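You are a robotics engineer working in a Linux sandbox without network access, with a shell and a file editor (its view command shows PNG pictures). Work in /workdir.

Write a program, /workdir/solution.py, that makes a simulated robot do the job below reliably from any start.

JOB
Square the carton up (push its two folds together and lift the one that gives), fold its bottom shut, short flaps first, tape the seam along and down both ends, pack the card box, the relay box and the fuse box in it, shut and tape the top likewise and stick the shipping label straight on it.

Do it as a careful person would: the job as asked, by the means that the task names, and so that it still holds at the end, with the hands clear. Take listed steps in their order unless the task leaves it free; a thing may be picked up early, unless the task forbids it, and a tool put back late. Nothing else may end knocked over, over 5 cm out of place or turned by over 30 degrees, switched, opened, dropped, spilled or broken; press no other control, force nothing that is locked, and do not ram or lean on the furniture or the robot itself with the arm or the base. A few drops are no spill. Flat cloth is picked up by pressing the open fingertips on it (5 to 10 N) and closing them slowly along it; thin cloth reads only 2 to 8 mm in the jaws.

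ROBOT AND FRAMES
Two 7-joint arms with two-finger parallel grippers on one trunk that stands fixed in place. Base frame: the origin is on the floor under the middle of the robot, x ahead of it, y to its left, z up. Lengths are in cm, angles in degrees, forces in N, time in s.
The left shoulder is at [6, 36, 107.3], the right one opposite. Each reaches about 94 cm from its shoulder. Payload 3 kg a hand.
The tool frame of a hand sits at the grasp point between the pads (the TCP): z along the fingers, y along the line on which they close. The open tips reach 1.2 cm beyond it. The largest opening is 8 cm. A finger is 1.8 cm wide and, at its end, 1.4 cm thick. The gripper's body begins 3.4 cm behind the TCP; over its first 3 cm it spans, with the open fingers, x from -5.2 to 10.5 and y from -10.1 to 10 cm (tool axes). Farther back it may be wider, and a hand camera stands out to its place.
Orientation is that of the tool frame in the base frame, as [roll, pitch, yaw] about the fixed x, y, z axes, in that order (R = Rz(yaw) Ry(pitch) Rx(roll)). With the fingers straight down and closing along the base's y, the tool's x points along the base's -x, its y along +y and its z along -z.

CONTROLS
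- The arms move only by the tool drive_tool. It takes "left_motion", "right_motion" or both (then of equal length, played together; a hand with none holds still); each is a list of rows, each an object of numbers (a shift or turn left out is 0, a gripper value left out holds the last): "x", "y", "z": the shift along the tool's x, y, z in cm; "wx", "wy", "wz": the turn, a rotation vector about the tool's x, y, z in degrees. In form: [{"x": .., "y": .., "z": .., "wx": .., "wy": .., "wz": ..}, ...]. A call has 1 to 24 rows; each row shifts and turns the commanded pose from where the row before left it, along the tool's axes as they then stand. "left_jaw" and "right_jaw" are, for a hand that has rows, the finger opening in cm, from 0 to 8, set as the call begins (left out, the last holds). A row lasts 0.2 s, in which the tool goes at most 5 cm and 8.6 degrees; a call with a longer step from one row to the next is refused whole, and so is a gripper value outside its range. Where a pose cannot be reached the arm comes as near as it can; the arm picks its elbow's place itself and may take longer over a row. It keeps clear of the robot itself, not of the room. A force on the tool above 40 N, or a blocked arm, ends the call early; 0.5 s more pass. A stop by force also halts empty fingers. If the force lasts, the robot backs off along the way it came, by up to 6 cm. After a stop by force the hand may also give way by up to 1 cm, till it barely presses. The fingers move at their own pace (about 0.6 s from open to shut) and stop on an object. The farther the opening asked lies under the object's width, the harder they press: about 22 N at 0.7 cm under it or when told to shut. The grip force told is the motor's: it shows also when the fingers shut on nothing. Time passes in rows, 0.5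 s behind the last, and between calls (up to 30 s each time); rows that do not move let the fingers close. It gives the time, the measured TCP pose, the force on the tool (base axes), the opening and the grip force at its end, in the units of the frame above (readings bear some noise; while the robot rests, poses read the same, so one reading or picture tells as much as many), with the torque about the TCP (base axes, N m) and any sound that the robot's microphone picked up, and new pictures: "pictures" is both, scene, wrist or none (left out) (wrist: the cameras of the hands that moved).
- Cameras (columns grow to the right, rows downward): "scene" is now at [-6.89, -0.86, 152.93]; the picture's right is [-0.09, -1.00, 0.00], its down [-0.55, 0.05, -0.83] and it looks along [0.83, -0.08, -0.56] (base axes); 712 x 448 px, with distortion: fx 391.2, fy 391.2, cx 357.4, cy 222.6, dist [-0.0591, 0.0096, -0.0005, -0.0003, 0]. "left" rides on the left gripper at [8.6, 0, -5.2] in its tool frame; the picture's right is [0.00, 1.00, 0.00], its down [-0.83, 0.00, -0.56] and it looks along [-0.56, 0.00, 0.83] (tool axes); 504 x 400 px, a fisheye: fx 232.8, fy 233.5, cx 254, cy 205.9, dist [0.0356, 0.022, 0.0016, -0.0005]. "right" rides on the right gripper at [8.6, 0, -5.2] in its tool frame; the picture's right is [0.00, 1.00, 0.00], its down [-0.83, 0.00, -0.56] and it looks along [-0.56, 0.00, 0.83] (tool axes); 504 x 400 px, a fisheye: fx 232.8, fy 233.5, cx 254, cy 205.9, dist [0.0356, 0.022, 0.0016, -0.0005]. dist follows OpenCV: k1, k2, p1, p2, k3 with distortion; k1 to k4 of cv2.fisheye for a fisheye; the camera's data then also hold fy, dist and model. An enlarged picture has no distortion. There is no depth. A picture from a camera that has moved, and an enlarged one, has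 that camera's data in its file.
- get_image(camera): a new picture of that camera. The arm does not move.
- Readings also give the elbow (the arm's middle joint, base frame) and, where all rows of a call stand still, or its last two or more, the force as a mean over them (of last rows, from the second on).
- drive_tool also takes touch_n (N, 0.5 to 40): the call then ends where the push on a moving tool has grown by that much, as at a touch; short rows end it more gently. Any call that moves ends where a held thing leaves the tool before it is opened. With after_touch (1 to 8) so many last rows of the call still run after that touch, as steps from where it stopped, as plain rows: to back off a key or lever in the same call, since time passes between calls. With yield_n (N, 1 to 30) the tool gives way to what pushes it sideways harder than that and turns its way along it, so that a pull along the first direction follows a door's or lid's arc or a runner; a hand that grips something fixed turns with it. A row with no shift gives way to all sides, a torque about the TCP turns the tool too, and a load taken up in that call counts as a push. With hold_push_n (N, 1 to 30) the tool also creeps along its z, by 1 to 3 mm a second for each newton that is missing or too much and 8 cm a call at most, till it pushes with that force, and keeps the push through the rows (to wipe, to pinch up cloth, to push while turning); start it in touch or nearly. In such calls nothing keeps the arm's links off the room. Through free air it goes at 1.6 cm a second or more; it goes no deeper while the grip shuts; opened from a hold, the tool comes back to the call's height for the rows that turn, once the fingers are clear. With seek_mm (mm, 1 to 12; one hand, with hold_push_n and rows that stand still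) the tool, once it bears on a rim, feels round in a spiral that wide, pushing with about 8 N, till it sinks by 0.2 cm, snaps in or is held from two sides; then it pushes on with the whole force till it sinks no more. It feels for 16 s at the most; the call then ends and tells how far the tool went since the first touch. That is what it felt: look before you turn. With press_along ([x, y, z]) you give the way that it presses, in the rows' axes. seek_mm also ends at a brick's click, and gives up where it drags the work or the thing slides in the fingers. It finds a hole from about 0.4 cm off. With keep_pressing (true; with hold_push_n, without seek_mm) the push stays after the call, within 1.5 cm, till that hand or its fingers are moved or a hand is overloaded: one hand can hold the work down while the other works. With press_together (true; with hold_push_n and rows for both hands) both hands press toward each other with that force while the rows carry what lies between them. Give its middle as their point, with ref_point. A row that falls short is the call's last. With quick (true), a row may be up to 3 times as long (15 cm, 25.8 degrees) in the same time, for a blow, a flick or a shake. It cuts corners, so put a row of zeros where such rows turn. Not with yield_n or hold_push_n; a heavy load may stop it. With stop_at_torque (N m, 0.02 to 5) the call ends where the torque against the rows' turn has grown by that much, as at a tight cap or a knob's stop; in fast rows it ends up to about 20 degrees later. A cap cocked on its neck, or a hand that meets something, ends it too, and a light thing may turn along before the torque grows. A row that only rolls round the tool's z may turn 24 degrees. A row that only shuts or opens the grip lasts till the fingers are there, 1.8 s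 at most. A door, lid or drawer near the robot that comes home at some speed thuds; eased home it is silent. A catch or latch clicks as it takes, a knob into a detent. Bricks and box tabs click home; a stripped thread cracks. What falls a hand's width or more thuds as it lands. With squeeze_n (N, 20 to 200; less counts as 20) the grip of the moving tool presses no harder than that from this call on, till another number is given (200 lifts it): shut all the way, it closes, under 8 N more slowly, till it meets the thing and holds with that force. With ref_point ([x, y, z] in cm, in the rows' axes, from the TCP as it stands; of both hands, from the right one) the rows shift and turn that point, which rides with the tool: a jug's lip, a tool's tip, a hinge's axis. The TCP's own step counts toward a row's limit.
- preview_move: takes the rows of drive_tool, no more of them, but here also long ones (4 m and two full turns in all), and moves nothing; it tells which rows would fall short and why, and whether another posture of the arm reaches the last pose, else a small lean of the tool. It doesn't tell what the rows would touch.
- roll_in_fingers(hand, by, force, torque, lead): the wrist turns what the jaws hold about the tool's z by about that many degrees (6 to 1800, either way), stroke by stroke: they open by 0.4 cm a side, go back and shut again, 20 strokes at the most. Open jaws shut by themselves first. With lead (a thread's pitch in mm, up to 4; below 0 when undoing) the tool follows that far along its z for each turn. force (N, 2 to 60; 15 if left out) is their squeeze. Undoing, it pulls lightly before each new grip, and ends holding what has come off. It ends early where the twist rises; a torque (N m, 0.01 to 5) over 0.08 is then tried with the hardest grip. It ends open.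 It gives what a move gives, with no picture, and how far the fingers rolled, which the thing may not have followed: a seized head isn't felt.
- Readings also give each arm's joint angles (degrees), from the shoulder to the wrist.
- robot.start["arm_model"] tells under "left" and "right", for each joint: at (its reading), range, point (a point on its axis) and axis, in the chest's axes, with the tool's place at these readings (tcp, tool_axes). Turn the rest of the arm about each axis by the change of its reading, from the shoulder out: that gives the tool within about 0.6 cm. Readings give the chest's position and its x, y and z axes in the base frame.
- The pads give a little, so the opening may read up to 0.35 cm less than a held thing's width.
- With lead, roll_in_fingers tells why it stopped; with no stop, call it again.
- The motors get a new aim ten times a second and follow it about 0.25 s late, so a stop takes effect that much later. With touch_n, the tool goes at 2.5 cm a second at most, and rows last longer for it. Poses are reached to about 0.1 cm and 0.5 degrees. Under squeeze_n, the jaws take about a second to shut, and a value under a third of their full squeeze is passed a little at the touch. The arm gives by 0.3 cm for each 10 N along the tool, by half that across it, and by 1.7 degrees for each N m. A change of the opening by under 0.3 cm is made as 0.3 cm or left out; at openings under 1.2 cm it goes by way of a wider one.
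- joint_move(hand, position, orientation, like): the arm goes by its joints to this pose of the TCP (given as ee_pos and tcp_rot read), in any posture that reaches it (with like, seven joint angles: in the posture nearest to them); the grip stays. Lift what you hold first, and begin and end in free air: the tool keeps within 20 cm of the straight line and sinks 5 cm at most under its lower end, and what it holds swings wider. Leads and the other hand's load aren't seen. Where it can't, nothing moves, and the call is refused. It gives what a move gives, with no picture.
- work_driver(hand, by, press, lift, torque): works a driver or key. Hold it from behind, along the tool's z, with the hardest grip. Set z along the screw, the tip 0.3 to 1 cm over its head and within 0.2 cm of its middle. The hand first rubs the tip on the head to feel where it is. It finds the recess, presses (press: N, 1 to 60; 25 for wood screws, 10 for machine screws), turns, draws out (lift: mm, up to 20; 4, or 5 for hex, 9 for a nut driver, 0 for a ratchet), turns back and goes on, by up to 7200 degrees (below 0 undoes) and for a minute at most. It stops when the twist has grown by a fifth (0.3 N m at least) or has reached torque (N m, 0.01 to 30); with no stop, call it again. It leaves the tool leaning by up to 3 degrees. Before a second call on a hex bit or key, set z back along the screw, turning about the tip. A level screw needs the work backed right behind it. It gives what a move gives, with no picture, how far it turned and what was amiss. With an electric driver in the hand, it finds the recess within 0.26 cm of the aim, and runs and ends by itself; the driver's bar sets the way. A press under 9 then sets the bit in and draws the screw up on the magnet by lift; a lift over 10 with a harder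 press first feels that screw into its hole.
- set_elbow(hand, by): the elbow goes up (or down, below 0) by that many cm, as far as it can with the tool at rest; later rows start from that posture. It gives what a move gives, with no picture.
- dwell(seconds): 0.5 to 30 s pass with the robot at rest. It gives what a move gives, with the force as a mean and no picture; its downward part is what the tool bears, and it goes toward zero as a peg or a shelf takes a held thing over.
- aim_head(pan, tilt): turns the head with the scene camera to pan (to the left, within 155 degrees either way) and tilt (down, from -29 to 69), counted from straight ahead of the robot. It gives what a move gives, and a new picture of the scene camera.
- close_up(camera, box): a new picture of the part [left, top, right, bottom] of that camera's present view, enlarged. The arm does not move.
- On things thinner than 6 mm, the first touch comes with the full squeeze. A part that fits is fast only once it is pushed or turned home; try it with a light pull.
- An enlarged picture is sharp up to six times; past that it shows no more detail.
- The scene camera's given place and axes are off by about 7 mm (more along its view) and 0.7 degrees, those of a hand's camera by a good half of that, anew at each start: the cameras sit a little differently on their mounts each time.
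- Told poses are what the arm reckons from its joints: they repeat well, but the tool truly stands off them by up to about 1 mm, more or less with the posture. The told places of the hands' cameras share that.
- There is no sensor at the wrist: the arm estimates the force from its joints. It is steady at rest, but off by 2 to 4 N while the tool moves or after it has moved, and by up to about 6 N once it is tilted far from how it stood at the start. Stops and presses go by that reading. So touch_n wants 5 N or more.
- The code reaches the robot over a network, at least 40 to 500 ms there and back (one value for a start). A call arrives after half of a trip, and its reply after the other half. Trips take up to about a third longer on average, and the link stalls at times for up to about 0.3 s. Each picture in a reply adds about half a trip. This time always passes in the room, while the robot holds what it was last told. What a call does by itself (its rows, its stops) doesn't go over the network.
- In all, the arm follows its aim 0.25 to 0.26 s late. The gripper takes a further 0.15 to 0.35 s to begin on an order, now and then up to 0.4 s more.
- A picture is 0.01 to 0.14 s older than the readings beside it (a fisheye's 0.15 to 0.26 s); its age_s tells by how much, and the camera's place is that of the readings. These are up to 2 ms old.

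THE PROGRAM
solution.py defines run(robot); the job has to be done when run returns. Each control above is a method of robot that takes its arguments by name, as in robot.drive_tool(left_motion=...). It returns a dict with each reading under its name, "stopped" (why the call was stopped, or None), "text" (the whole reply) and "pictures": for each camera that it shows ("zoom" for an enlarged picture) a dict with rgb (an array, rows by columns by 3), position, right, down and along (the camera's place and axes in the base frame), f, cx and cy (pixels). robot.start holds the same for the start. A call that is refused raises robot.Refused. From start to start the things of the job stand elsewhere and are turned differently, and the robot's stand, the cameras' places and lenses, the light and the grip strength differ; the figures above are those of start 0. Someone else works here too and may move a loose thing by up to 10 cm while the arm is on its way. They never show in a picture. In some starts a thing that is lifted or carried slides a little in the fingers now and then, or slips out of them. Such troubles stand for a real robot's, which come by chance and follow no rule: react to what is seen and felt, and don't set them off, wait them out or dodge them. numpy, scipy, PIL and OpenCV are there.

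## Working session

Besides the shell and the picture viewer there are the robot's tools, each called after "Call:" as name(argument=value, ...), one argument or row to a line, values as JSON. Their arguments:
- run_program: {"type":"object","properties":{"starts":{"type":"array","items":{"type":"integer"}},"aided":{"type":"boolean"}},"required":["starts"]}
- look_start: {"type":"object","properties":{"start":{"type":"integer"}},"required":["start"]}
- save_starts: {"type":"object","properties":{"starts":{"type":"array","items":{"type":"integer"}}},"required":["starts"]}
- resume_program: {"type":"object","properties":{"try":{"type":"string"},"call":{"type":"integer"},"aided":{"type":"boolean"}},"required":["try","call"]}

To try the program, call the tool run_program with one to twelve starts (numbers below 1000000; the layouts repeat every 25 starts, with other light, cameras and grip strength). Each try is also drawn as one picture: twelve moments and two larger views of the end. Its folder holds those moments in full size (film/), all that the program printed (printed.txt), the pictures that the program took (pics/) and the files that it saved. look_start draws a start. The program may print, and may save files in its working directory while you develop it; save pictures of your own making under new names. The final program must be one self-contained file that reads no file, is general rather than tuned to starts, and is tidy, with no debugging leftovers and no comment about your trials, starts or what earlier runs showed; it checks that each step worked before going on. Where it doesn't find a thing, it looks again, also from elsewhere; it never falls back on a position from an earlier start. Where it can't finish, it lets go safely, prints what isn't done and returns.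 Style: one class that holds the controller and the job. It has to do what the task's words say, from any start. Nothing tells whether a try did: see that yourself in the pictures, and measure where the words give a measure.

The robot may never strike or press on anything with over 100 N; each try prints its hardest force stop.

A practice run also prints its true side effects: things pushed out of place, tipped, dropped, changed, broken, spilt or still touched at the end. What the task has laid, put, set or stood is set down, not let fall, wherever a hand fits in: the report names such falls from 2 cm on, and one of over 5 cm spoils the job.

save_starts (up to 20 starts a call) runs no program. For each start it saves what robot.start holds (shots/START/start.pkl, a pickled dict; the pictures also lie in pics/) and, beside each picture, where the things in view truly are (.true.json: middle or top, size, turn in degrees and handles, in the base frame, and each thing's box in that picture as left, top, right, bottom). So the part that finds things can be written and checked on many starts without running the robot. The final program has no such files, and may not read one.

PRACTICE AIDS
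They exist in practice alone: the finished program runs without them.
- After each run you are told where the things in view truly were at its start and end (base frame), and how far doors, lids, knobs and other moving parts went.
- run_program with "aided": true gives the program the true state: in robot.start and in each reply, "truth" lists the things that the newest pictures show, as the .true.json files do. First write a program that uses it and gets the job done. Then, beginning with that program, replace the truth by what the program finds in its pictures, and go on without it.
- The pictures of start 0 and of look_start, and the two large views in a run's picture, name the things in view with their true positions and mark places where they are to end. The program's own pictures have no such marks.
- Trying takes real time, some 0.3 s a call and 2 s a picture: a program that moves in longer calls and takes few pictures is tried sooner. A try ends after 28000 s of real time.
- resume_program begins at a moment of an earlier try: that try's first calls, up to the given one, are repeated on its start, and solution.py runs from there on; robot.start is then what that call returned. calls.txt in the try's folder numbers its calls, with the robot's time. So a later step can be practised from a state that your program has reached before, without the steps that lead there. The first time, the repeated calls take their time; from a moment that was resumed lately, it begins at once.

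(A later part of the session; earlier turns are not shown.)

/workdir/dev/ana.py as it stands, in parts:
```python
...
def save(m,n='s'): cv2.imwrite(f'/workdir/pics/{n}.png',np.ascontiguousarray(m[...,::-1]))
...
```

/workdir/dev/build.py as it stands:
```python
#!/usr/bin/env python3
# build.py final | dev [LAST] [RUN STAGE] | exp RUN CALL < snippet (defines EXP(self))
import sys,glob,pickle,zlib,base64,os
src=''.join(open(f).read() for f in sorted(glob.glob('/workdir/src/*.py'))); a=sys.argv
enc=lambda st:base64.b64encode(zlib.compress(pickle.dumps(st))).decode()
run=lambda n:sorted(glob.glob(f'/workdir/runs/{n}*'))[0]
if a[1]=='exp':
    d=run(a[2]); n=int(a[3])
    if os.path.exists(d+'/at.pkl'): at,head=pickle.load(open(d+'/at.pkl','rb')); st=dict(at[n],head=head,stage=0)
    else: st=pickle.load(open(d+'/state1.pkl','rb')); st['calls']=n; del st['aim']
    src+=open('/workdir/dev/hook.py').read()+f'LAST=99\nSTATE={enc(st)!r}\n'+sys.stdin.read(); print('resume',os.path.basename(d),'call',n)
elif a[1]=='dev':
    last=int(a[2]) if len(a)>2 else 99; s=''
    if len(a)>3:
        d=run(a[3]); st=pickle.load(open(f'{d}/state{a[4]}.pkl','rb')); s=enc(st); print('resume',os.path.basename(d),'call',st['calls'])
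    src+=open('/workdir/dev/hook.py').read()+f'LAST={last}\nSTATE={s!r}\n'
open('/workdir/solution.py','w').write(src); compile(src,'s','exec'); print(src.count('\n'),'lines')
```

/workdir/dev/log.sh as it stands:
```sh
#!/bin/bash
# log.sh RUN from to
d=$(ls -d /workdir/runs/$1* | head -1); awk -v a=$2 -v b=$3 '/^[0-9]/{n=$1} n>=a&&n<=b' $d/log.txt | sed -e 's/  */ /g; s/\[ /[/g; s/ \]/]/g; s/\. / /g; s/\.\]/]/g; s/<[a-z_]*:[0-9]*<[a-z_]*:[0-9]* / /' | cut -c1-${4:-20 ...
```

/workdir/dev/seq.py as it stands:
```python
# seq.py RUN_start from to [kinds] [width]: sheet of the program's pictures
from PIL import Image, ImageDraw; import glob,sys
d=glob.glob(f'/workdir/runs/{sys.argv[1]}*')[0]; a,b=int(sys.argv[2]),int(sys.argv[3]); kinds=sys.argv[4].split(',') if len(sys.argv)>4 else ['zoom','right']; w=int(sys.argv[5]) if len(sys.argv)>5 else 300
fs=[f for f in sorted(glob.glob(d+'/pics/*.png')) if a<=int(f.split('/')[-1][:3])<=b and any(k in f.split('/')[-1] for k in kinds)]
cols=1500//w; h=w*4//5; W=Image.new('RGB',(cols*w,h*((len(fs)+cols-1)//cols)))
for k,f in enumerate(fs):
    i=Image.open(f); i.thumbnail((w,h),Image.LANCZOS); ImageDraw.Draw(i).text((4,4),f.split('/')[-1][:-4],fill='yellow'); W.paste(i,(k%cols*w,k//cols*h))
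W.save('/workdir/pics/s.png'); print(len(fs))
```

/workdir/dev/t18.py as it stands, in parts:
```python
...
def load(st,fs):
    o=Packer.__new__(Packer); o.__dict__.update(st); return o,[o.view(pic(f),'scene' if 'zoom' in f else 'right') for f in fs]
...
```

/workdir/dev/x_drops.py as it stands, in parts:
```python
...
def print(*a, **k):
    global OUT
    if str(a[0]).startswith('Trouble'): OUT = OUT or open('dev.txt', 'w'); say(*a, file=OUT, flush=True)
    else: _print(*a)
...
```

```bash
cd /workdir; cat dev/ends.py; python3 dev/ends.py 143; grep -v "drive_tool$\|joint_move$\|get_image$\|close_up$\|dwell$" runs/143_start143/calls.txt | head
```

```text
# ends.py RUN -> pics/s.png: the last zoom of each try that shows the whole shut carton
from PIL import Image, ImageDraw; import glob,sys,json,numpy as np
ds=sorted(glob.glob(f'/workdir/runs/{sys.argv[1]}_*')); W=Image.new('RGB',(1500,330*((len(ds)+3)//4)))
for k,d in enumerate(ds):
    for f in sorted(glob.glob(d+'/pics/*zoom.png'))[::-1]:
        c=json.load(open(f[:-3]+'json')); im=Image.open(f)
        P=np.array([(x,y,z) for x in (54,81) for y in (-31,-9) for z in (74,85)],float)-c['position']
        u=c['f']*(P@c['right'])/(P@c['along'])+c['cx']; v=c['f']*(P@c['down'])/(P@c['along'])+c['cy']
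        if u.min()>-40 and u.max()<im.width+40 and v.min()>-40 and v.max()<im.height+40: break
    i=im.crop((int(u.min())-10,int(v.min())-10,int(u.max())+10,int(v.max())+10)).resize((375,330),Image.LANCZOS); ImageDraw.Draw(i).text((4,4),d.split('_')[-1],fill='yellow'); W.paste(i,(k%4*375,k//4*330))
W.save('/workdir/pics/s.png')
3 6.2 s aim_head
```

View /workdir/pics/s.png

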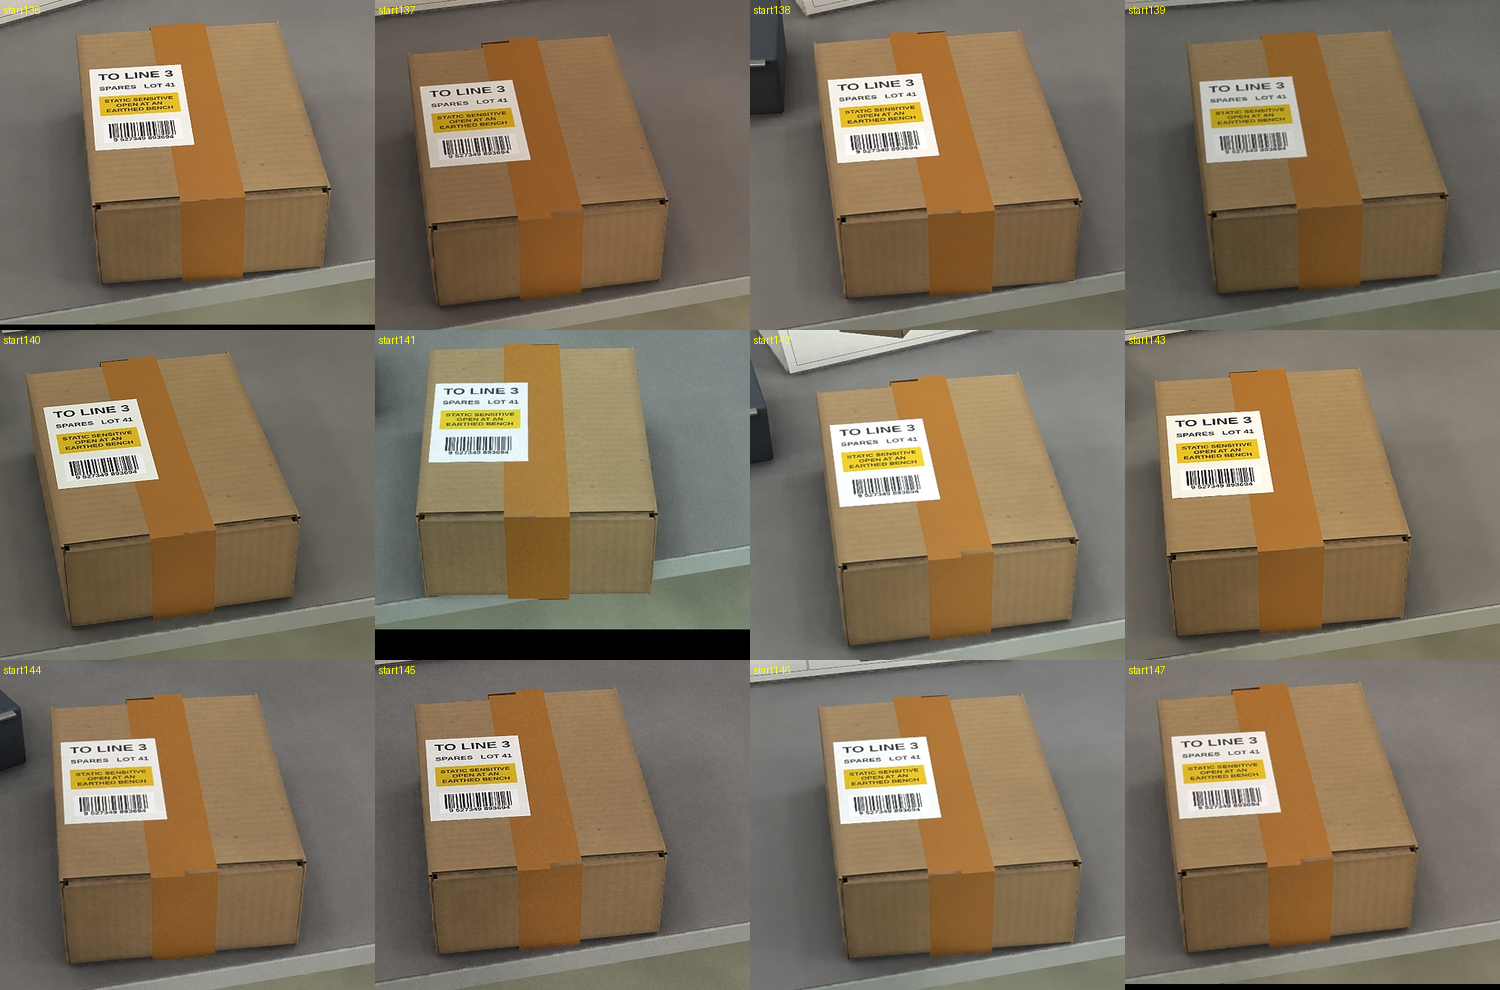

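```bash
cd /workdir && ls runs/143_start137/pics/*.png | sed 's/.*\///; s/.png//' | tail -45 | tr '\n' ' '; cat > dev/packed.py <<'E'
# packed.py RUN -> pics/s.png: a hand's picture of the open, packed carton
from PIL import Image, ImageDraw; import glob,sys,json,numpy as np
ds=sorted(glob.glob(f'/workdir/runs/{sys.argv[1]}_*')); W=Image.new('RGB',(1500,300*((len(ds)+3)//4)))
for k,d in enumerate(ds):
    for f in sorted(glob.glob(d+'/pics/*right.png'))[::-1]:
        c=json.load(open(f[:-3]+'json'))
        if c['position'][0]>76 and -36<c['position'][1]<-22 and c['position'][2]<108 and abs(c['right'][0])>.9: break
    i=Image.open(f).convert('RGB').resize((375,300),Image.LANCZOS); ImageDraw.Draw(i).text((4,4),d.split('_')[-1]+' '+f.split('/')[-1],fill='yellow'); W.paste(i,(k%4*375,k//4*300))
W.save('/workdir/pics/s.png')
E
python3 dev/packed.py 143
```

```text
234_zoom 270_zoom 271_zoom 278_left 280_right 299_zoom 306_left 308_right 315_zoom 316_zoom 321_left 329_left 336_right 354_left 363_left 369_right 384_left 393_left 399_right 411_zoom 412_zoom 418_right 421_left 434_zoom 435_zoom 441_right 443_left 457_zoom 458_zoom 459_zoom 460_zoom 461_zoom 465_right 473_left 477_zoom 483_zoom 511_zoom 512_zoom 516_left 522_zoom 525_zoom 528_zoom 558_zoom 559_zoom 560_zoom 
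```

View /workdir/pics/s.png

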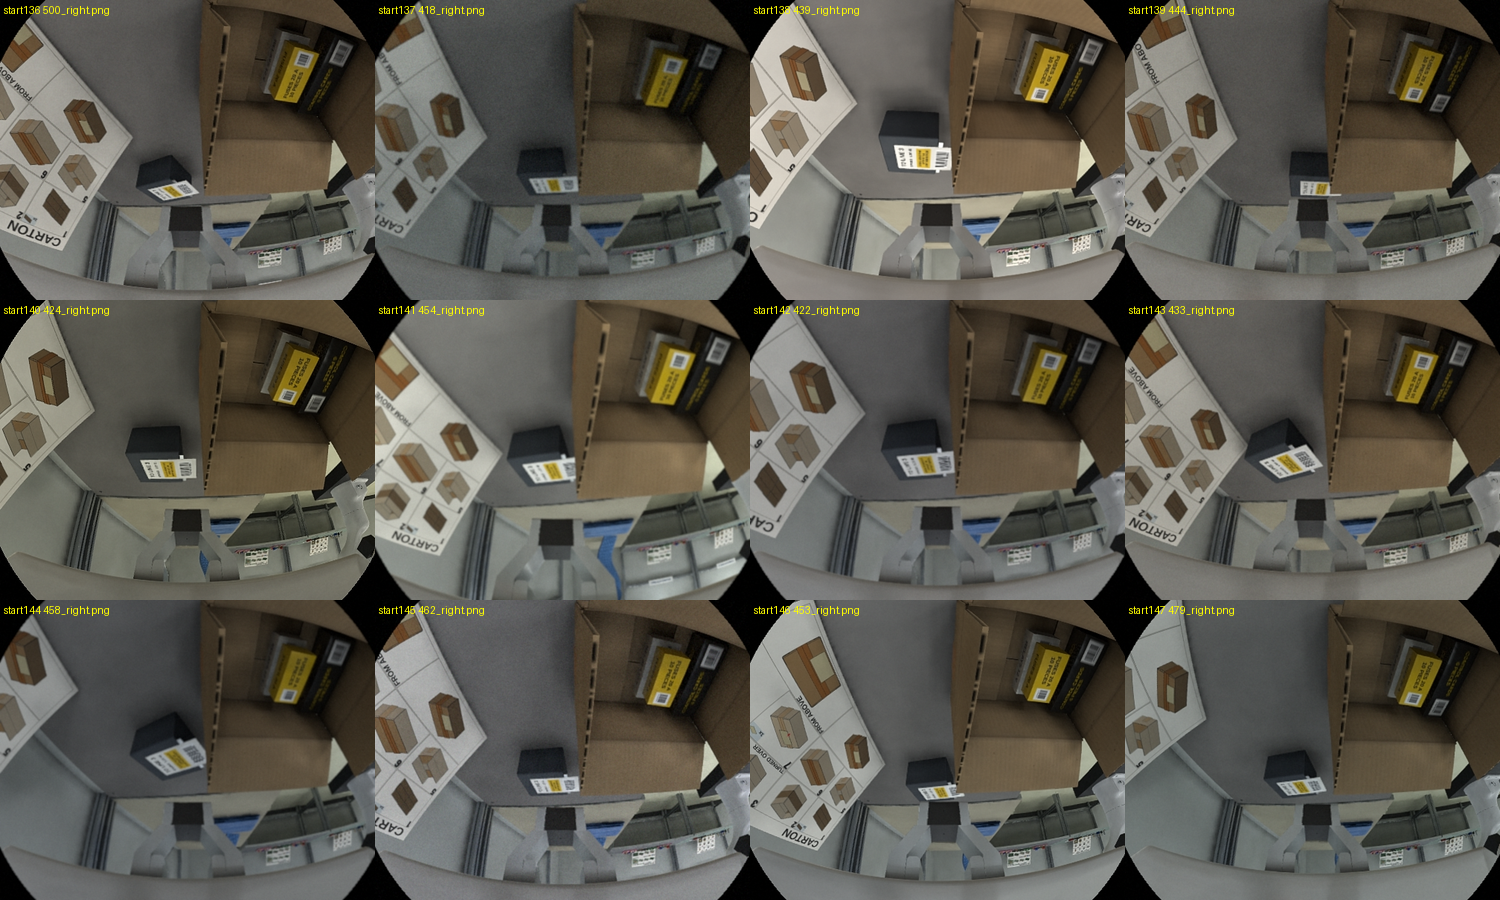

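```bash
cd /workdir && python3 dev/build.py dev
```

```text
1925 lines
```

Call:
run_program(
  starts=[143],
  aided=true,
)

```text
start 143: the program ran to its end; ended at 1059 s after 538 calls; force stops 0; side effects: none; picture: runs/144_start143/film.png
truly, at the start (base frame, cm): carton middle [69.9, -27.3, 74.2], turned -89.0 degrees; card box middle [74.3, -6.1, 75.8], turned 11.0 degrees; carton inside top [65.5, -27.4, 82.8], turned -89.0 degrees; relay box middle [64.8, 4.5, 75.4], turned 12.0 degrees; fuse box middle [77.6, 13.2, 75.6], turned 27.0 degrees; shipping label middle [88.8, -3.1, 81.5], turned -70.0 degrees; carton back bottom flap middle [60.7, -44.4, 75.2], turned to 0.0 degrees (shut 90.0, open 0.0); carton front bottom flap middle [60.5, -27.4, 74.2], turned to 0.0 degrees (shut 90.0, open 0.0); carton left bottom flap middle [60.9, -23.9, 74.9], turned to 0.0 degrees (shut 90.0, open 0.0); carton back wall middle [70.1, -44.3, 75.2], turned to 178.0 degrees (shut 90.0, open 0.0); carton left wall middle [69.9, -23.8, 74.9], turned to 2.0 degrees (shut 90.0, open 0.0); label feeder middle [91.3, -2.2, 77.7], turned -70.0 degrees; carton back top flap middle [79.5, -44.2, 75.2], turned to 0.0 degrees (shut 90.0, open 0.0)
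truly, at the end (base frame, cm): carton middle [69.0, -12.2, 79.2], turned -7.0 degrees; shipping label middle [69.1, -16.7, 84.5], turned -97.0 degrees
truly, parts that move: carton back bottom flap turns from 90 (shut) to 0 (open) degrees: 0 at the start, 0 to 90.3 on the way, 90 at the end; carton front bottom flap turns from 90 (shut) to 0 (open) degrees: 0 at the start, 0 to 90.3 on the way, 90 at the end; carton left bottom flap turns from 90 (shut) to 0 (open) degrees: 0 at the start, 0 to 149.4 on the way, 89.7 at the end; carton back wall turns from 90 (shut) to 0 (open) degrees: 178 at the start, 45.7 to 178 on the way, 91.4 at the end; carton left wall turns from 90 (shut) to 0 (open) degrees: 2 at the start, 2 to 134.3 on the way, 88.6 at the end; carton back top flap turns from 90 (shut) to 0 (open) degrees: 0 at the start, -91.2 to 90.3 on the way, 89.9 at the end; carton front top flap turns from 90 (shut) to 0 (open) degrees: 0 at the start, -90.5 to 90.3 on the way, 90.2 at the end; carton left top flap turns from 90 (shut) to 0 (open) degrees: 0 at the start, -0.4 to 128 on the way, 89.9 at the end
end at stage 16
```

```bash
cd /workdir && python3 dev/build.py final && cmp solution.py runs/143_start143/solution.py && python3 - <<'E'
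import difflib,re
def load(d):
    L=[l.split() for l in open(f'runs/{d}/calls.txt') if l[0].isdigit()]
    t=[0]+[float(l[1]) for l in L]
    return [l[3] for l in L],[b-a for a,b in zip(t,t[1:])]
a,ta=load('143_start143'); b,tb=load('144_start143')
log={int(l.split()[0]):l.split()[2] for l in open('runs/144_start143/log.txt') if l[0].isdigit()}
for tag,i1,i2,j1,j2 in difflib.SequenceMatcher(None,a,b,autojunk=False).get_opcodes():
    if tag!='equal': print(tag,i1+1,i2,[f'{x[0]}{t:.1f}' for x,t in zip(a[i1:i2],ta[i1:i2])],'|',j1+1,j2,[f'{x[0]}{t:.1f}' for x,t in zip(b[j1:j2],tb[j1:j2])],log.get(j1+1) or log.get(j1))
    else:
        for i,j in zip(range(i1,i2),range(j1,j2)):
            if abs(ta[i]-tb[j])>0.9 and a[i]=='drive_tool': print('   dt',i+1,round(ta[i],1),round(tb[j],1),log.get(j+1))
E
```

```text
1793 lines
   dt 47 2.0 3.4 take:1028<shift:1057<prepare_flat:1104
delete 48 56 ['j3.3', 'c0.3', 'c0.4', 'j4.5', 'd1.8', 'd1.2', 'g0.3', 'd4.2', 'd3.3'] | 48 47 [] grip:684<clasp:688<take:1029
   dt 57 5.6 3.4 grip:684<clasp:688<take:1029
   dt 58 1.3 5.5 carry:1040<shift:1058<prepare_flat:1104
insert 73 72 [] | 64 64 ['d1.7'] slide_flat:1092<prepare_flat:1106<square_up:1128
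   dt 74 2.3 1.1 press:751<slide_flat:1094<prepare_flat:1106
delete 118 118 ['d5.1'] | 110 109 [] hands_beside:1164<stand_up:1205<traced:1881
   dt 119 3.1 4.9 hands_beside:1164<stand_up:1205<traced:1881
   dt 120 2.1 3.2 hands_beside:1165<stand_up:1205<traced:1881
   dt 121 0.9 2.2 press:751<hoist:1172<stand_up:1205
   dt 237 2.5 1.0 press:751<lay_tape:1538<tape:1455
   dt 238 4.4 2.5 roll:1490<lay_tape:1540<tape:1455
   dt 240 1.9 4.9 lay_gun_back:1469<tape:1458<traced:1881
insert 244 243 [] | 235 235 ['d1.5'] reach:721<visit:733<park:737
insert 257 256 [] | 249 249 ['d4.2'] hands_beside:1164<turn_over:1550<traced:1881
   dt 258 3.2 1.7 press:751<hoist:1172<turn_over:1551
   dt 262 0.9 1.9 hoist:1173<turn_over:1551<traced:1881
   dt 263 2.0 1.0 press:751<hoist:1174<turn_over:1551
   dt 354 3.5 1.9 reach:721<visit:733<park:737
insert 355 354 [] | 348 355 ['j3.2', 'c0.3', 'c0.4', 'j6.7', 'd1.8', 'd1.2', 'g0.2', 'd3.5'] swing:706<reach:723<visit:733
delete 426 446 ['j3.6', 'd1.9', 'j2.4', 'd1.3', 'd1.3', 'g0.3', 'd1.3', 'g0.3', 'd5.8', 'd2.3', 'd3.2', 'd1.5', 'd0.9', 'd1.0', 'd2.1', 'd3.2', 'd0.9', 'j2.9', 'd0.9', 'j2.7', 'c0.2'] | 427 426 [] None
insert 469 468 [] | 449 449 ['d2.8'] roll:1490<lay_tape:1528<tape:1455
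   dt 469 2.7 0.9 press:751<lay_tape:1529<tape:1455
   dt 475 1.0 3.3 roll:1490<lay_tape:1531<tape:1455
   dt 477 3.2 1.9 lay_tape:1534<tape:1455<traced:1881
   dt 478 2.0 5.3 roll:1490<lay_tape:1535<tape:1455
   dt 480 5.6 1.2 roll:1490<lay_tape:1537<tape:1455
```

```bash
cd /workdir && python3 dev/seq.py 143_start143 25 70 left,zoom 300; dev/log.sh 144_start143 43 50 150; grep "fit .* box" runs/144_start143/dev.txt | head -9
```

```text
13
43 j swing:706 l [64.9 4.4 100] F[0 1 -0] M[-0.13, -0.02, -0.08] w6.43 q[30 24 -2 96 1 60 39]
44 d reach:728 l [64.8 4.4 82.6] F[-0 1 0] M[0.01, -0.02, 0.0] w8.00 q[30 39 -2 99 2 42 39]
47 d take:1028 l [64.8 4.4 76.1] F[-0 1 0] M[-0.06, -0.06, 0.05] w8.00 q[30 47 -1 97 2 36 39]
48 d grip:684 l [64.8 4.4 76.1] F[-0 1 0] M[-0.02, -0.02, 0.1] w4.72 q[30 47 -2 97 2 36 39]
49 d carry:1040 l [83.6 25 77.6] F[0 1 -2] M[0.0, -0.06, 0.01] w4.72 q[16 70 -16 52 17 60 92]
50 d carry:1041 l [83.5 25 76.1] F[0 0 -0] M[0.01, 0.06, -0.02] w4.72 q[16 72 -16 51 17 59 92]
   fit fuse box s [77.8 13.  27. ] 1.00 err [ 0.2 -0.2  0. ]
   fit relay box s [64.8  4.4 11.6] 1.00 err [ 0.  -0.1 -0.4]
   fit card box s [74.4 -6.2 11.2] 0.70 err [ 0.1 -0.1  0.2]
   fit card box l [74.5 -6.2 11.5] 0.82 err [ 0.2 -0.1  0.5]
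   fit card box l [69.9 24.9  0.4] 0.94 err [ 0.2 -0.2  0.4]
   fit relay box l [64.8  4.4 11.7] 1.00 err [ 0.  -0.1 -0.3]
   fit relay box l [83.5 25.  90.1] 1.00 err [ 0.  -0.1  0.1]
   fit card box l [69.8 25.   0.5] 0.84 err [ 0.1 -0.1  0.5]
   fit card box l [65.5 19.   0.6] 0.91 err [ 0.1 -0.   0.6]
```

View /workdir/pics/s.png

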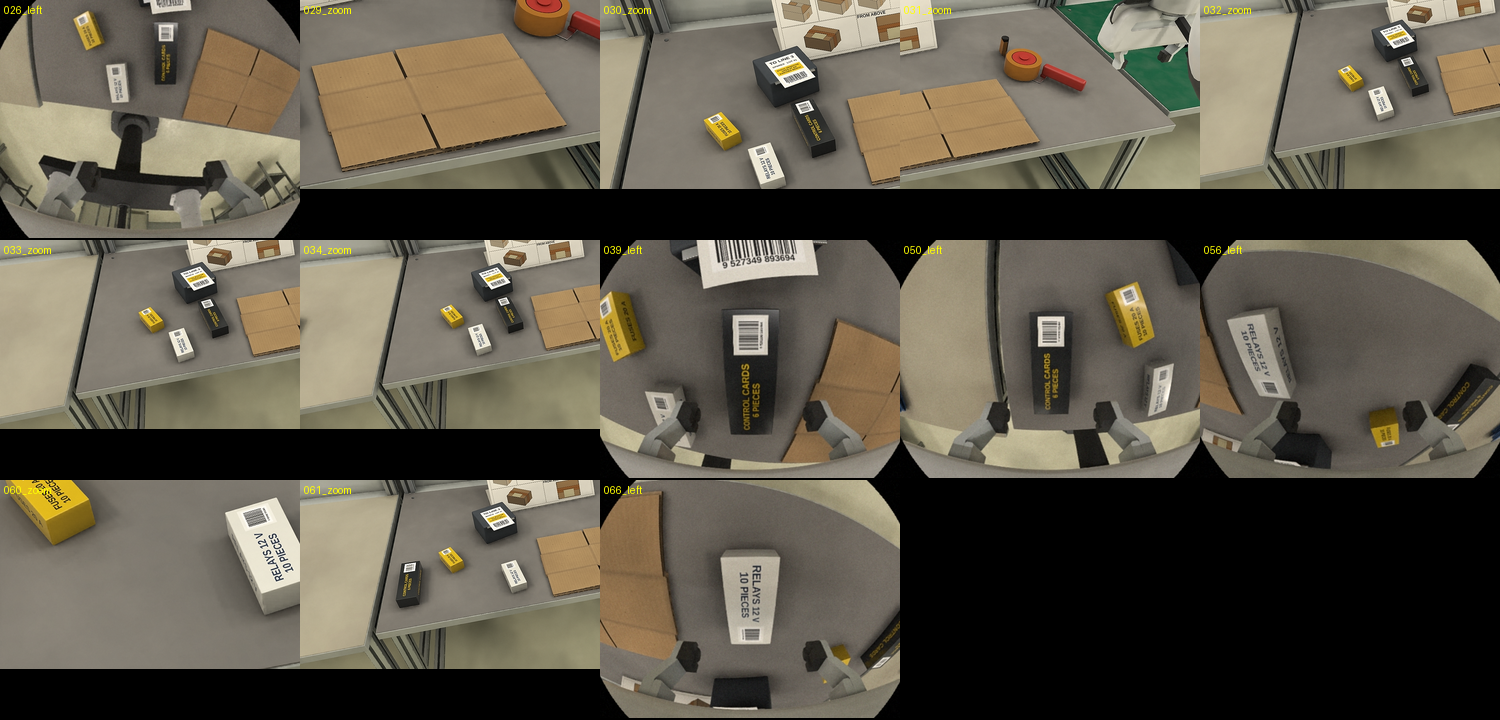

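```bash
cd /workdir && python3 - <<'E'
def load(d):
    L=[l.split() for l in open(f'runs/{d}/calls.txt') if l[0].isdigit()]
    t=[0]+[float(l[1]) for l in L]
    return [f'{i+1}:{l[3][0]}{b-a:.1f}' for i,(l,a,b) in enumerate(zip(L,t,t[1:]))]
a=load('143_start143'); b=load('144_start143')
print(*a[418:452]); print(*a[-28:]); print(*b[-28:]); print(*a[97:110]); print(*b[88:101])
E
python3 dev/seq.py 143_start143 440 500 left,zoom,right 300
```

```text
419:j2.9 420:d1.4 421:j2.9 422:c0.3 423:c0.4 424:c0.4 425:c0.5 426:j3.6 427:d1.9 428:j2.4 429:d1.3 430:d1.3 431:g0.3 432:d1.3 433:g0.3 434:d5.8 435:d2.3 436:d3.2 437:d1.5 438:d0.9 439:d1.0 440:d2.1 441:d3.2 442:d0.9 443:j2.9 444:d0.9 445:j2.7 446:c0.2 447:c0.5 448:j3.1 449:d1.5 450:d1.2 451:g0.3 452:d2.0
530:d1.3 531:d2.4 532:d1.4 533:d2.5 534:d1.7 535:d2.4 536:d1.3 537:d2.4 538:d1.4 539:d2.3 540:d1.8 541:j2.4 542:c0.3 543:c0.5 544:c0.4 545:j2.9 546:d1.5 547:d1.3 548:g0.2 549:d1.9 550:d2.3 551:d2.2 552:d2.2 553:d2.5 554:d1.9 555:d1.8 556:j3.0 557:c0.3
511:d1.4 512:d2.5 513:d1.3 514:d2.3 515:d1.8 516:d2.3 517:d1.4 518:d2.4 519:d1.3 520:d2.4 521:d1.6 522:j2.5 523:c0.3 524:c0.5 525:c0.3 526:j2.9 527:d1.5 528:d1.3 529:g0.3 530:d2.0 531:d2.4 532:d2.1 533:d2.0 534:d2.1 535:d2.0 536:d1.5 537:j3.1 538:c0.2
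98:d5.6 99:d2.8 100:d1.9 101:d2.5 102:d5.6 103:d5.1 104:d1.8 105:d1.8 106:j2.5 107:d1.0 108:j2.6 109:c0.2 110:j3.5
89:d3.0 90:d5.5 91:d2.9 92:d1.9 93:d2.7 94:d5.6 95:d5.1 96:d1.7 97:d1.8 98:j2.3 99:d1.0 100:j2.5 101:c0.2
12
```

View /workdir/pics/s.png

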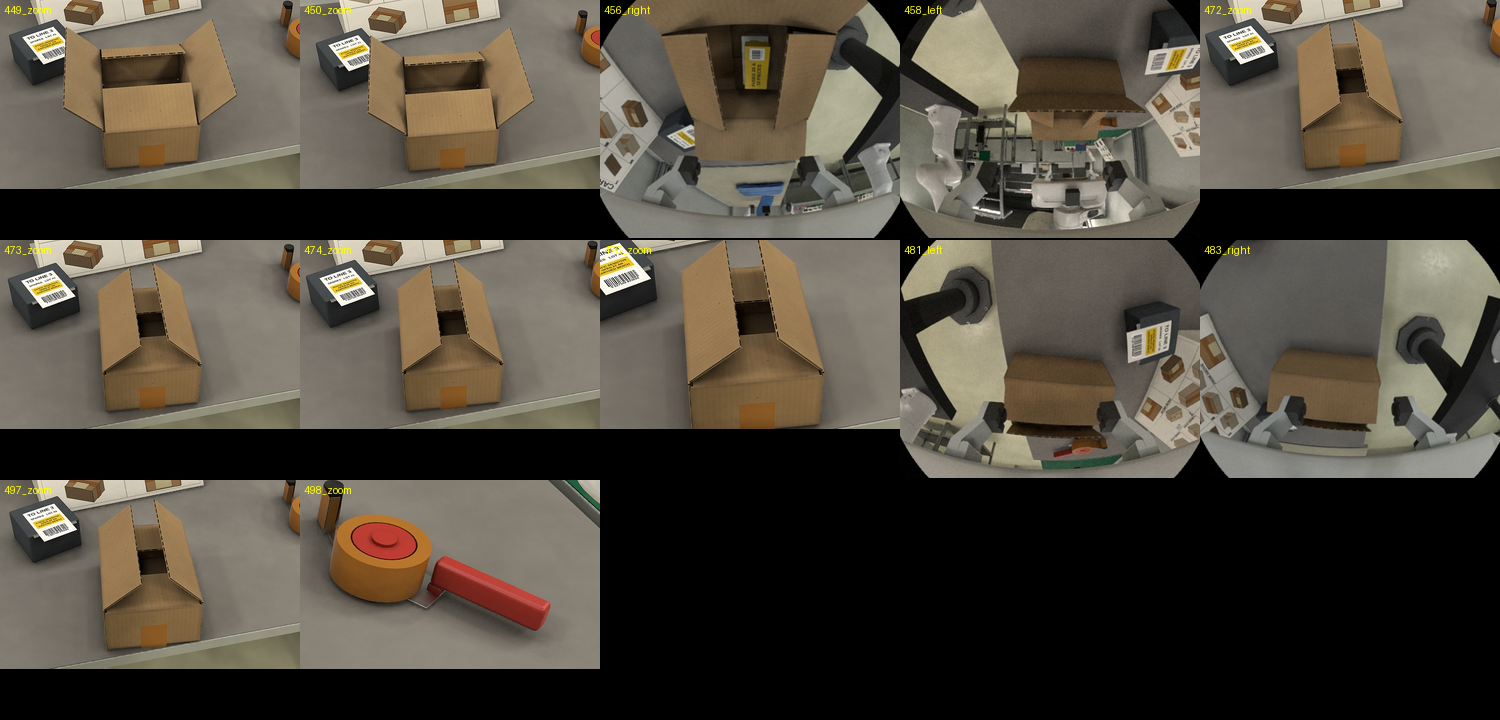

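```bash
cd /workdir; cmp solution.py runs/143_start143/solution.py
```

```text
(no output)
```

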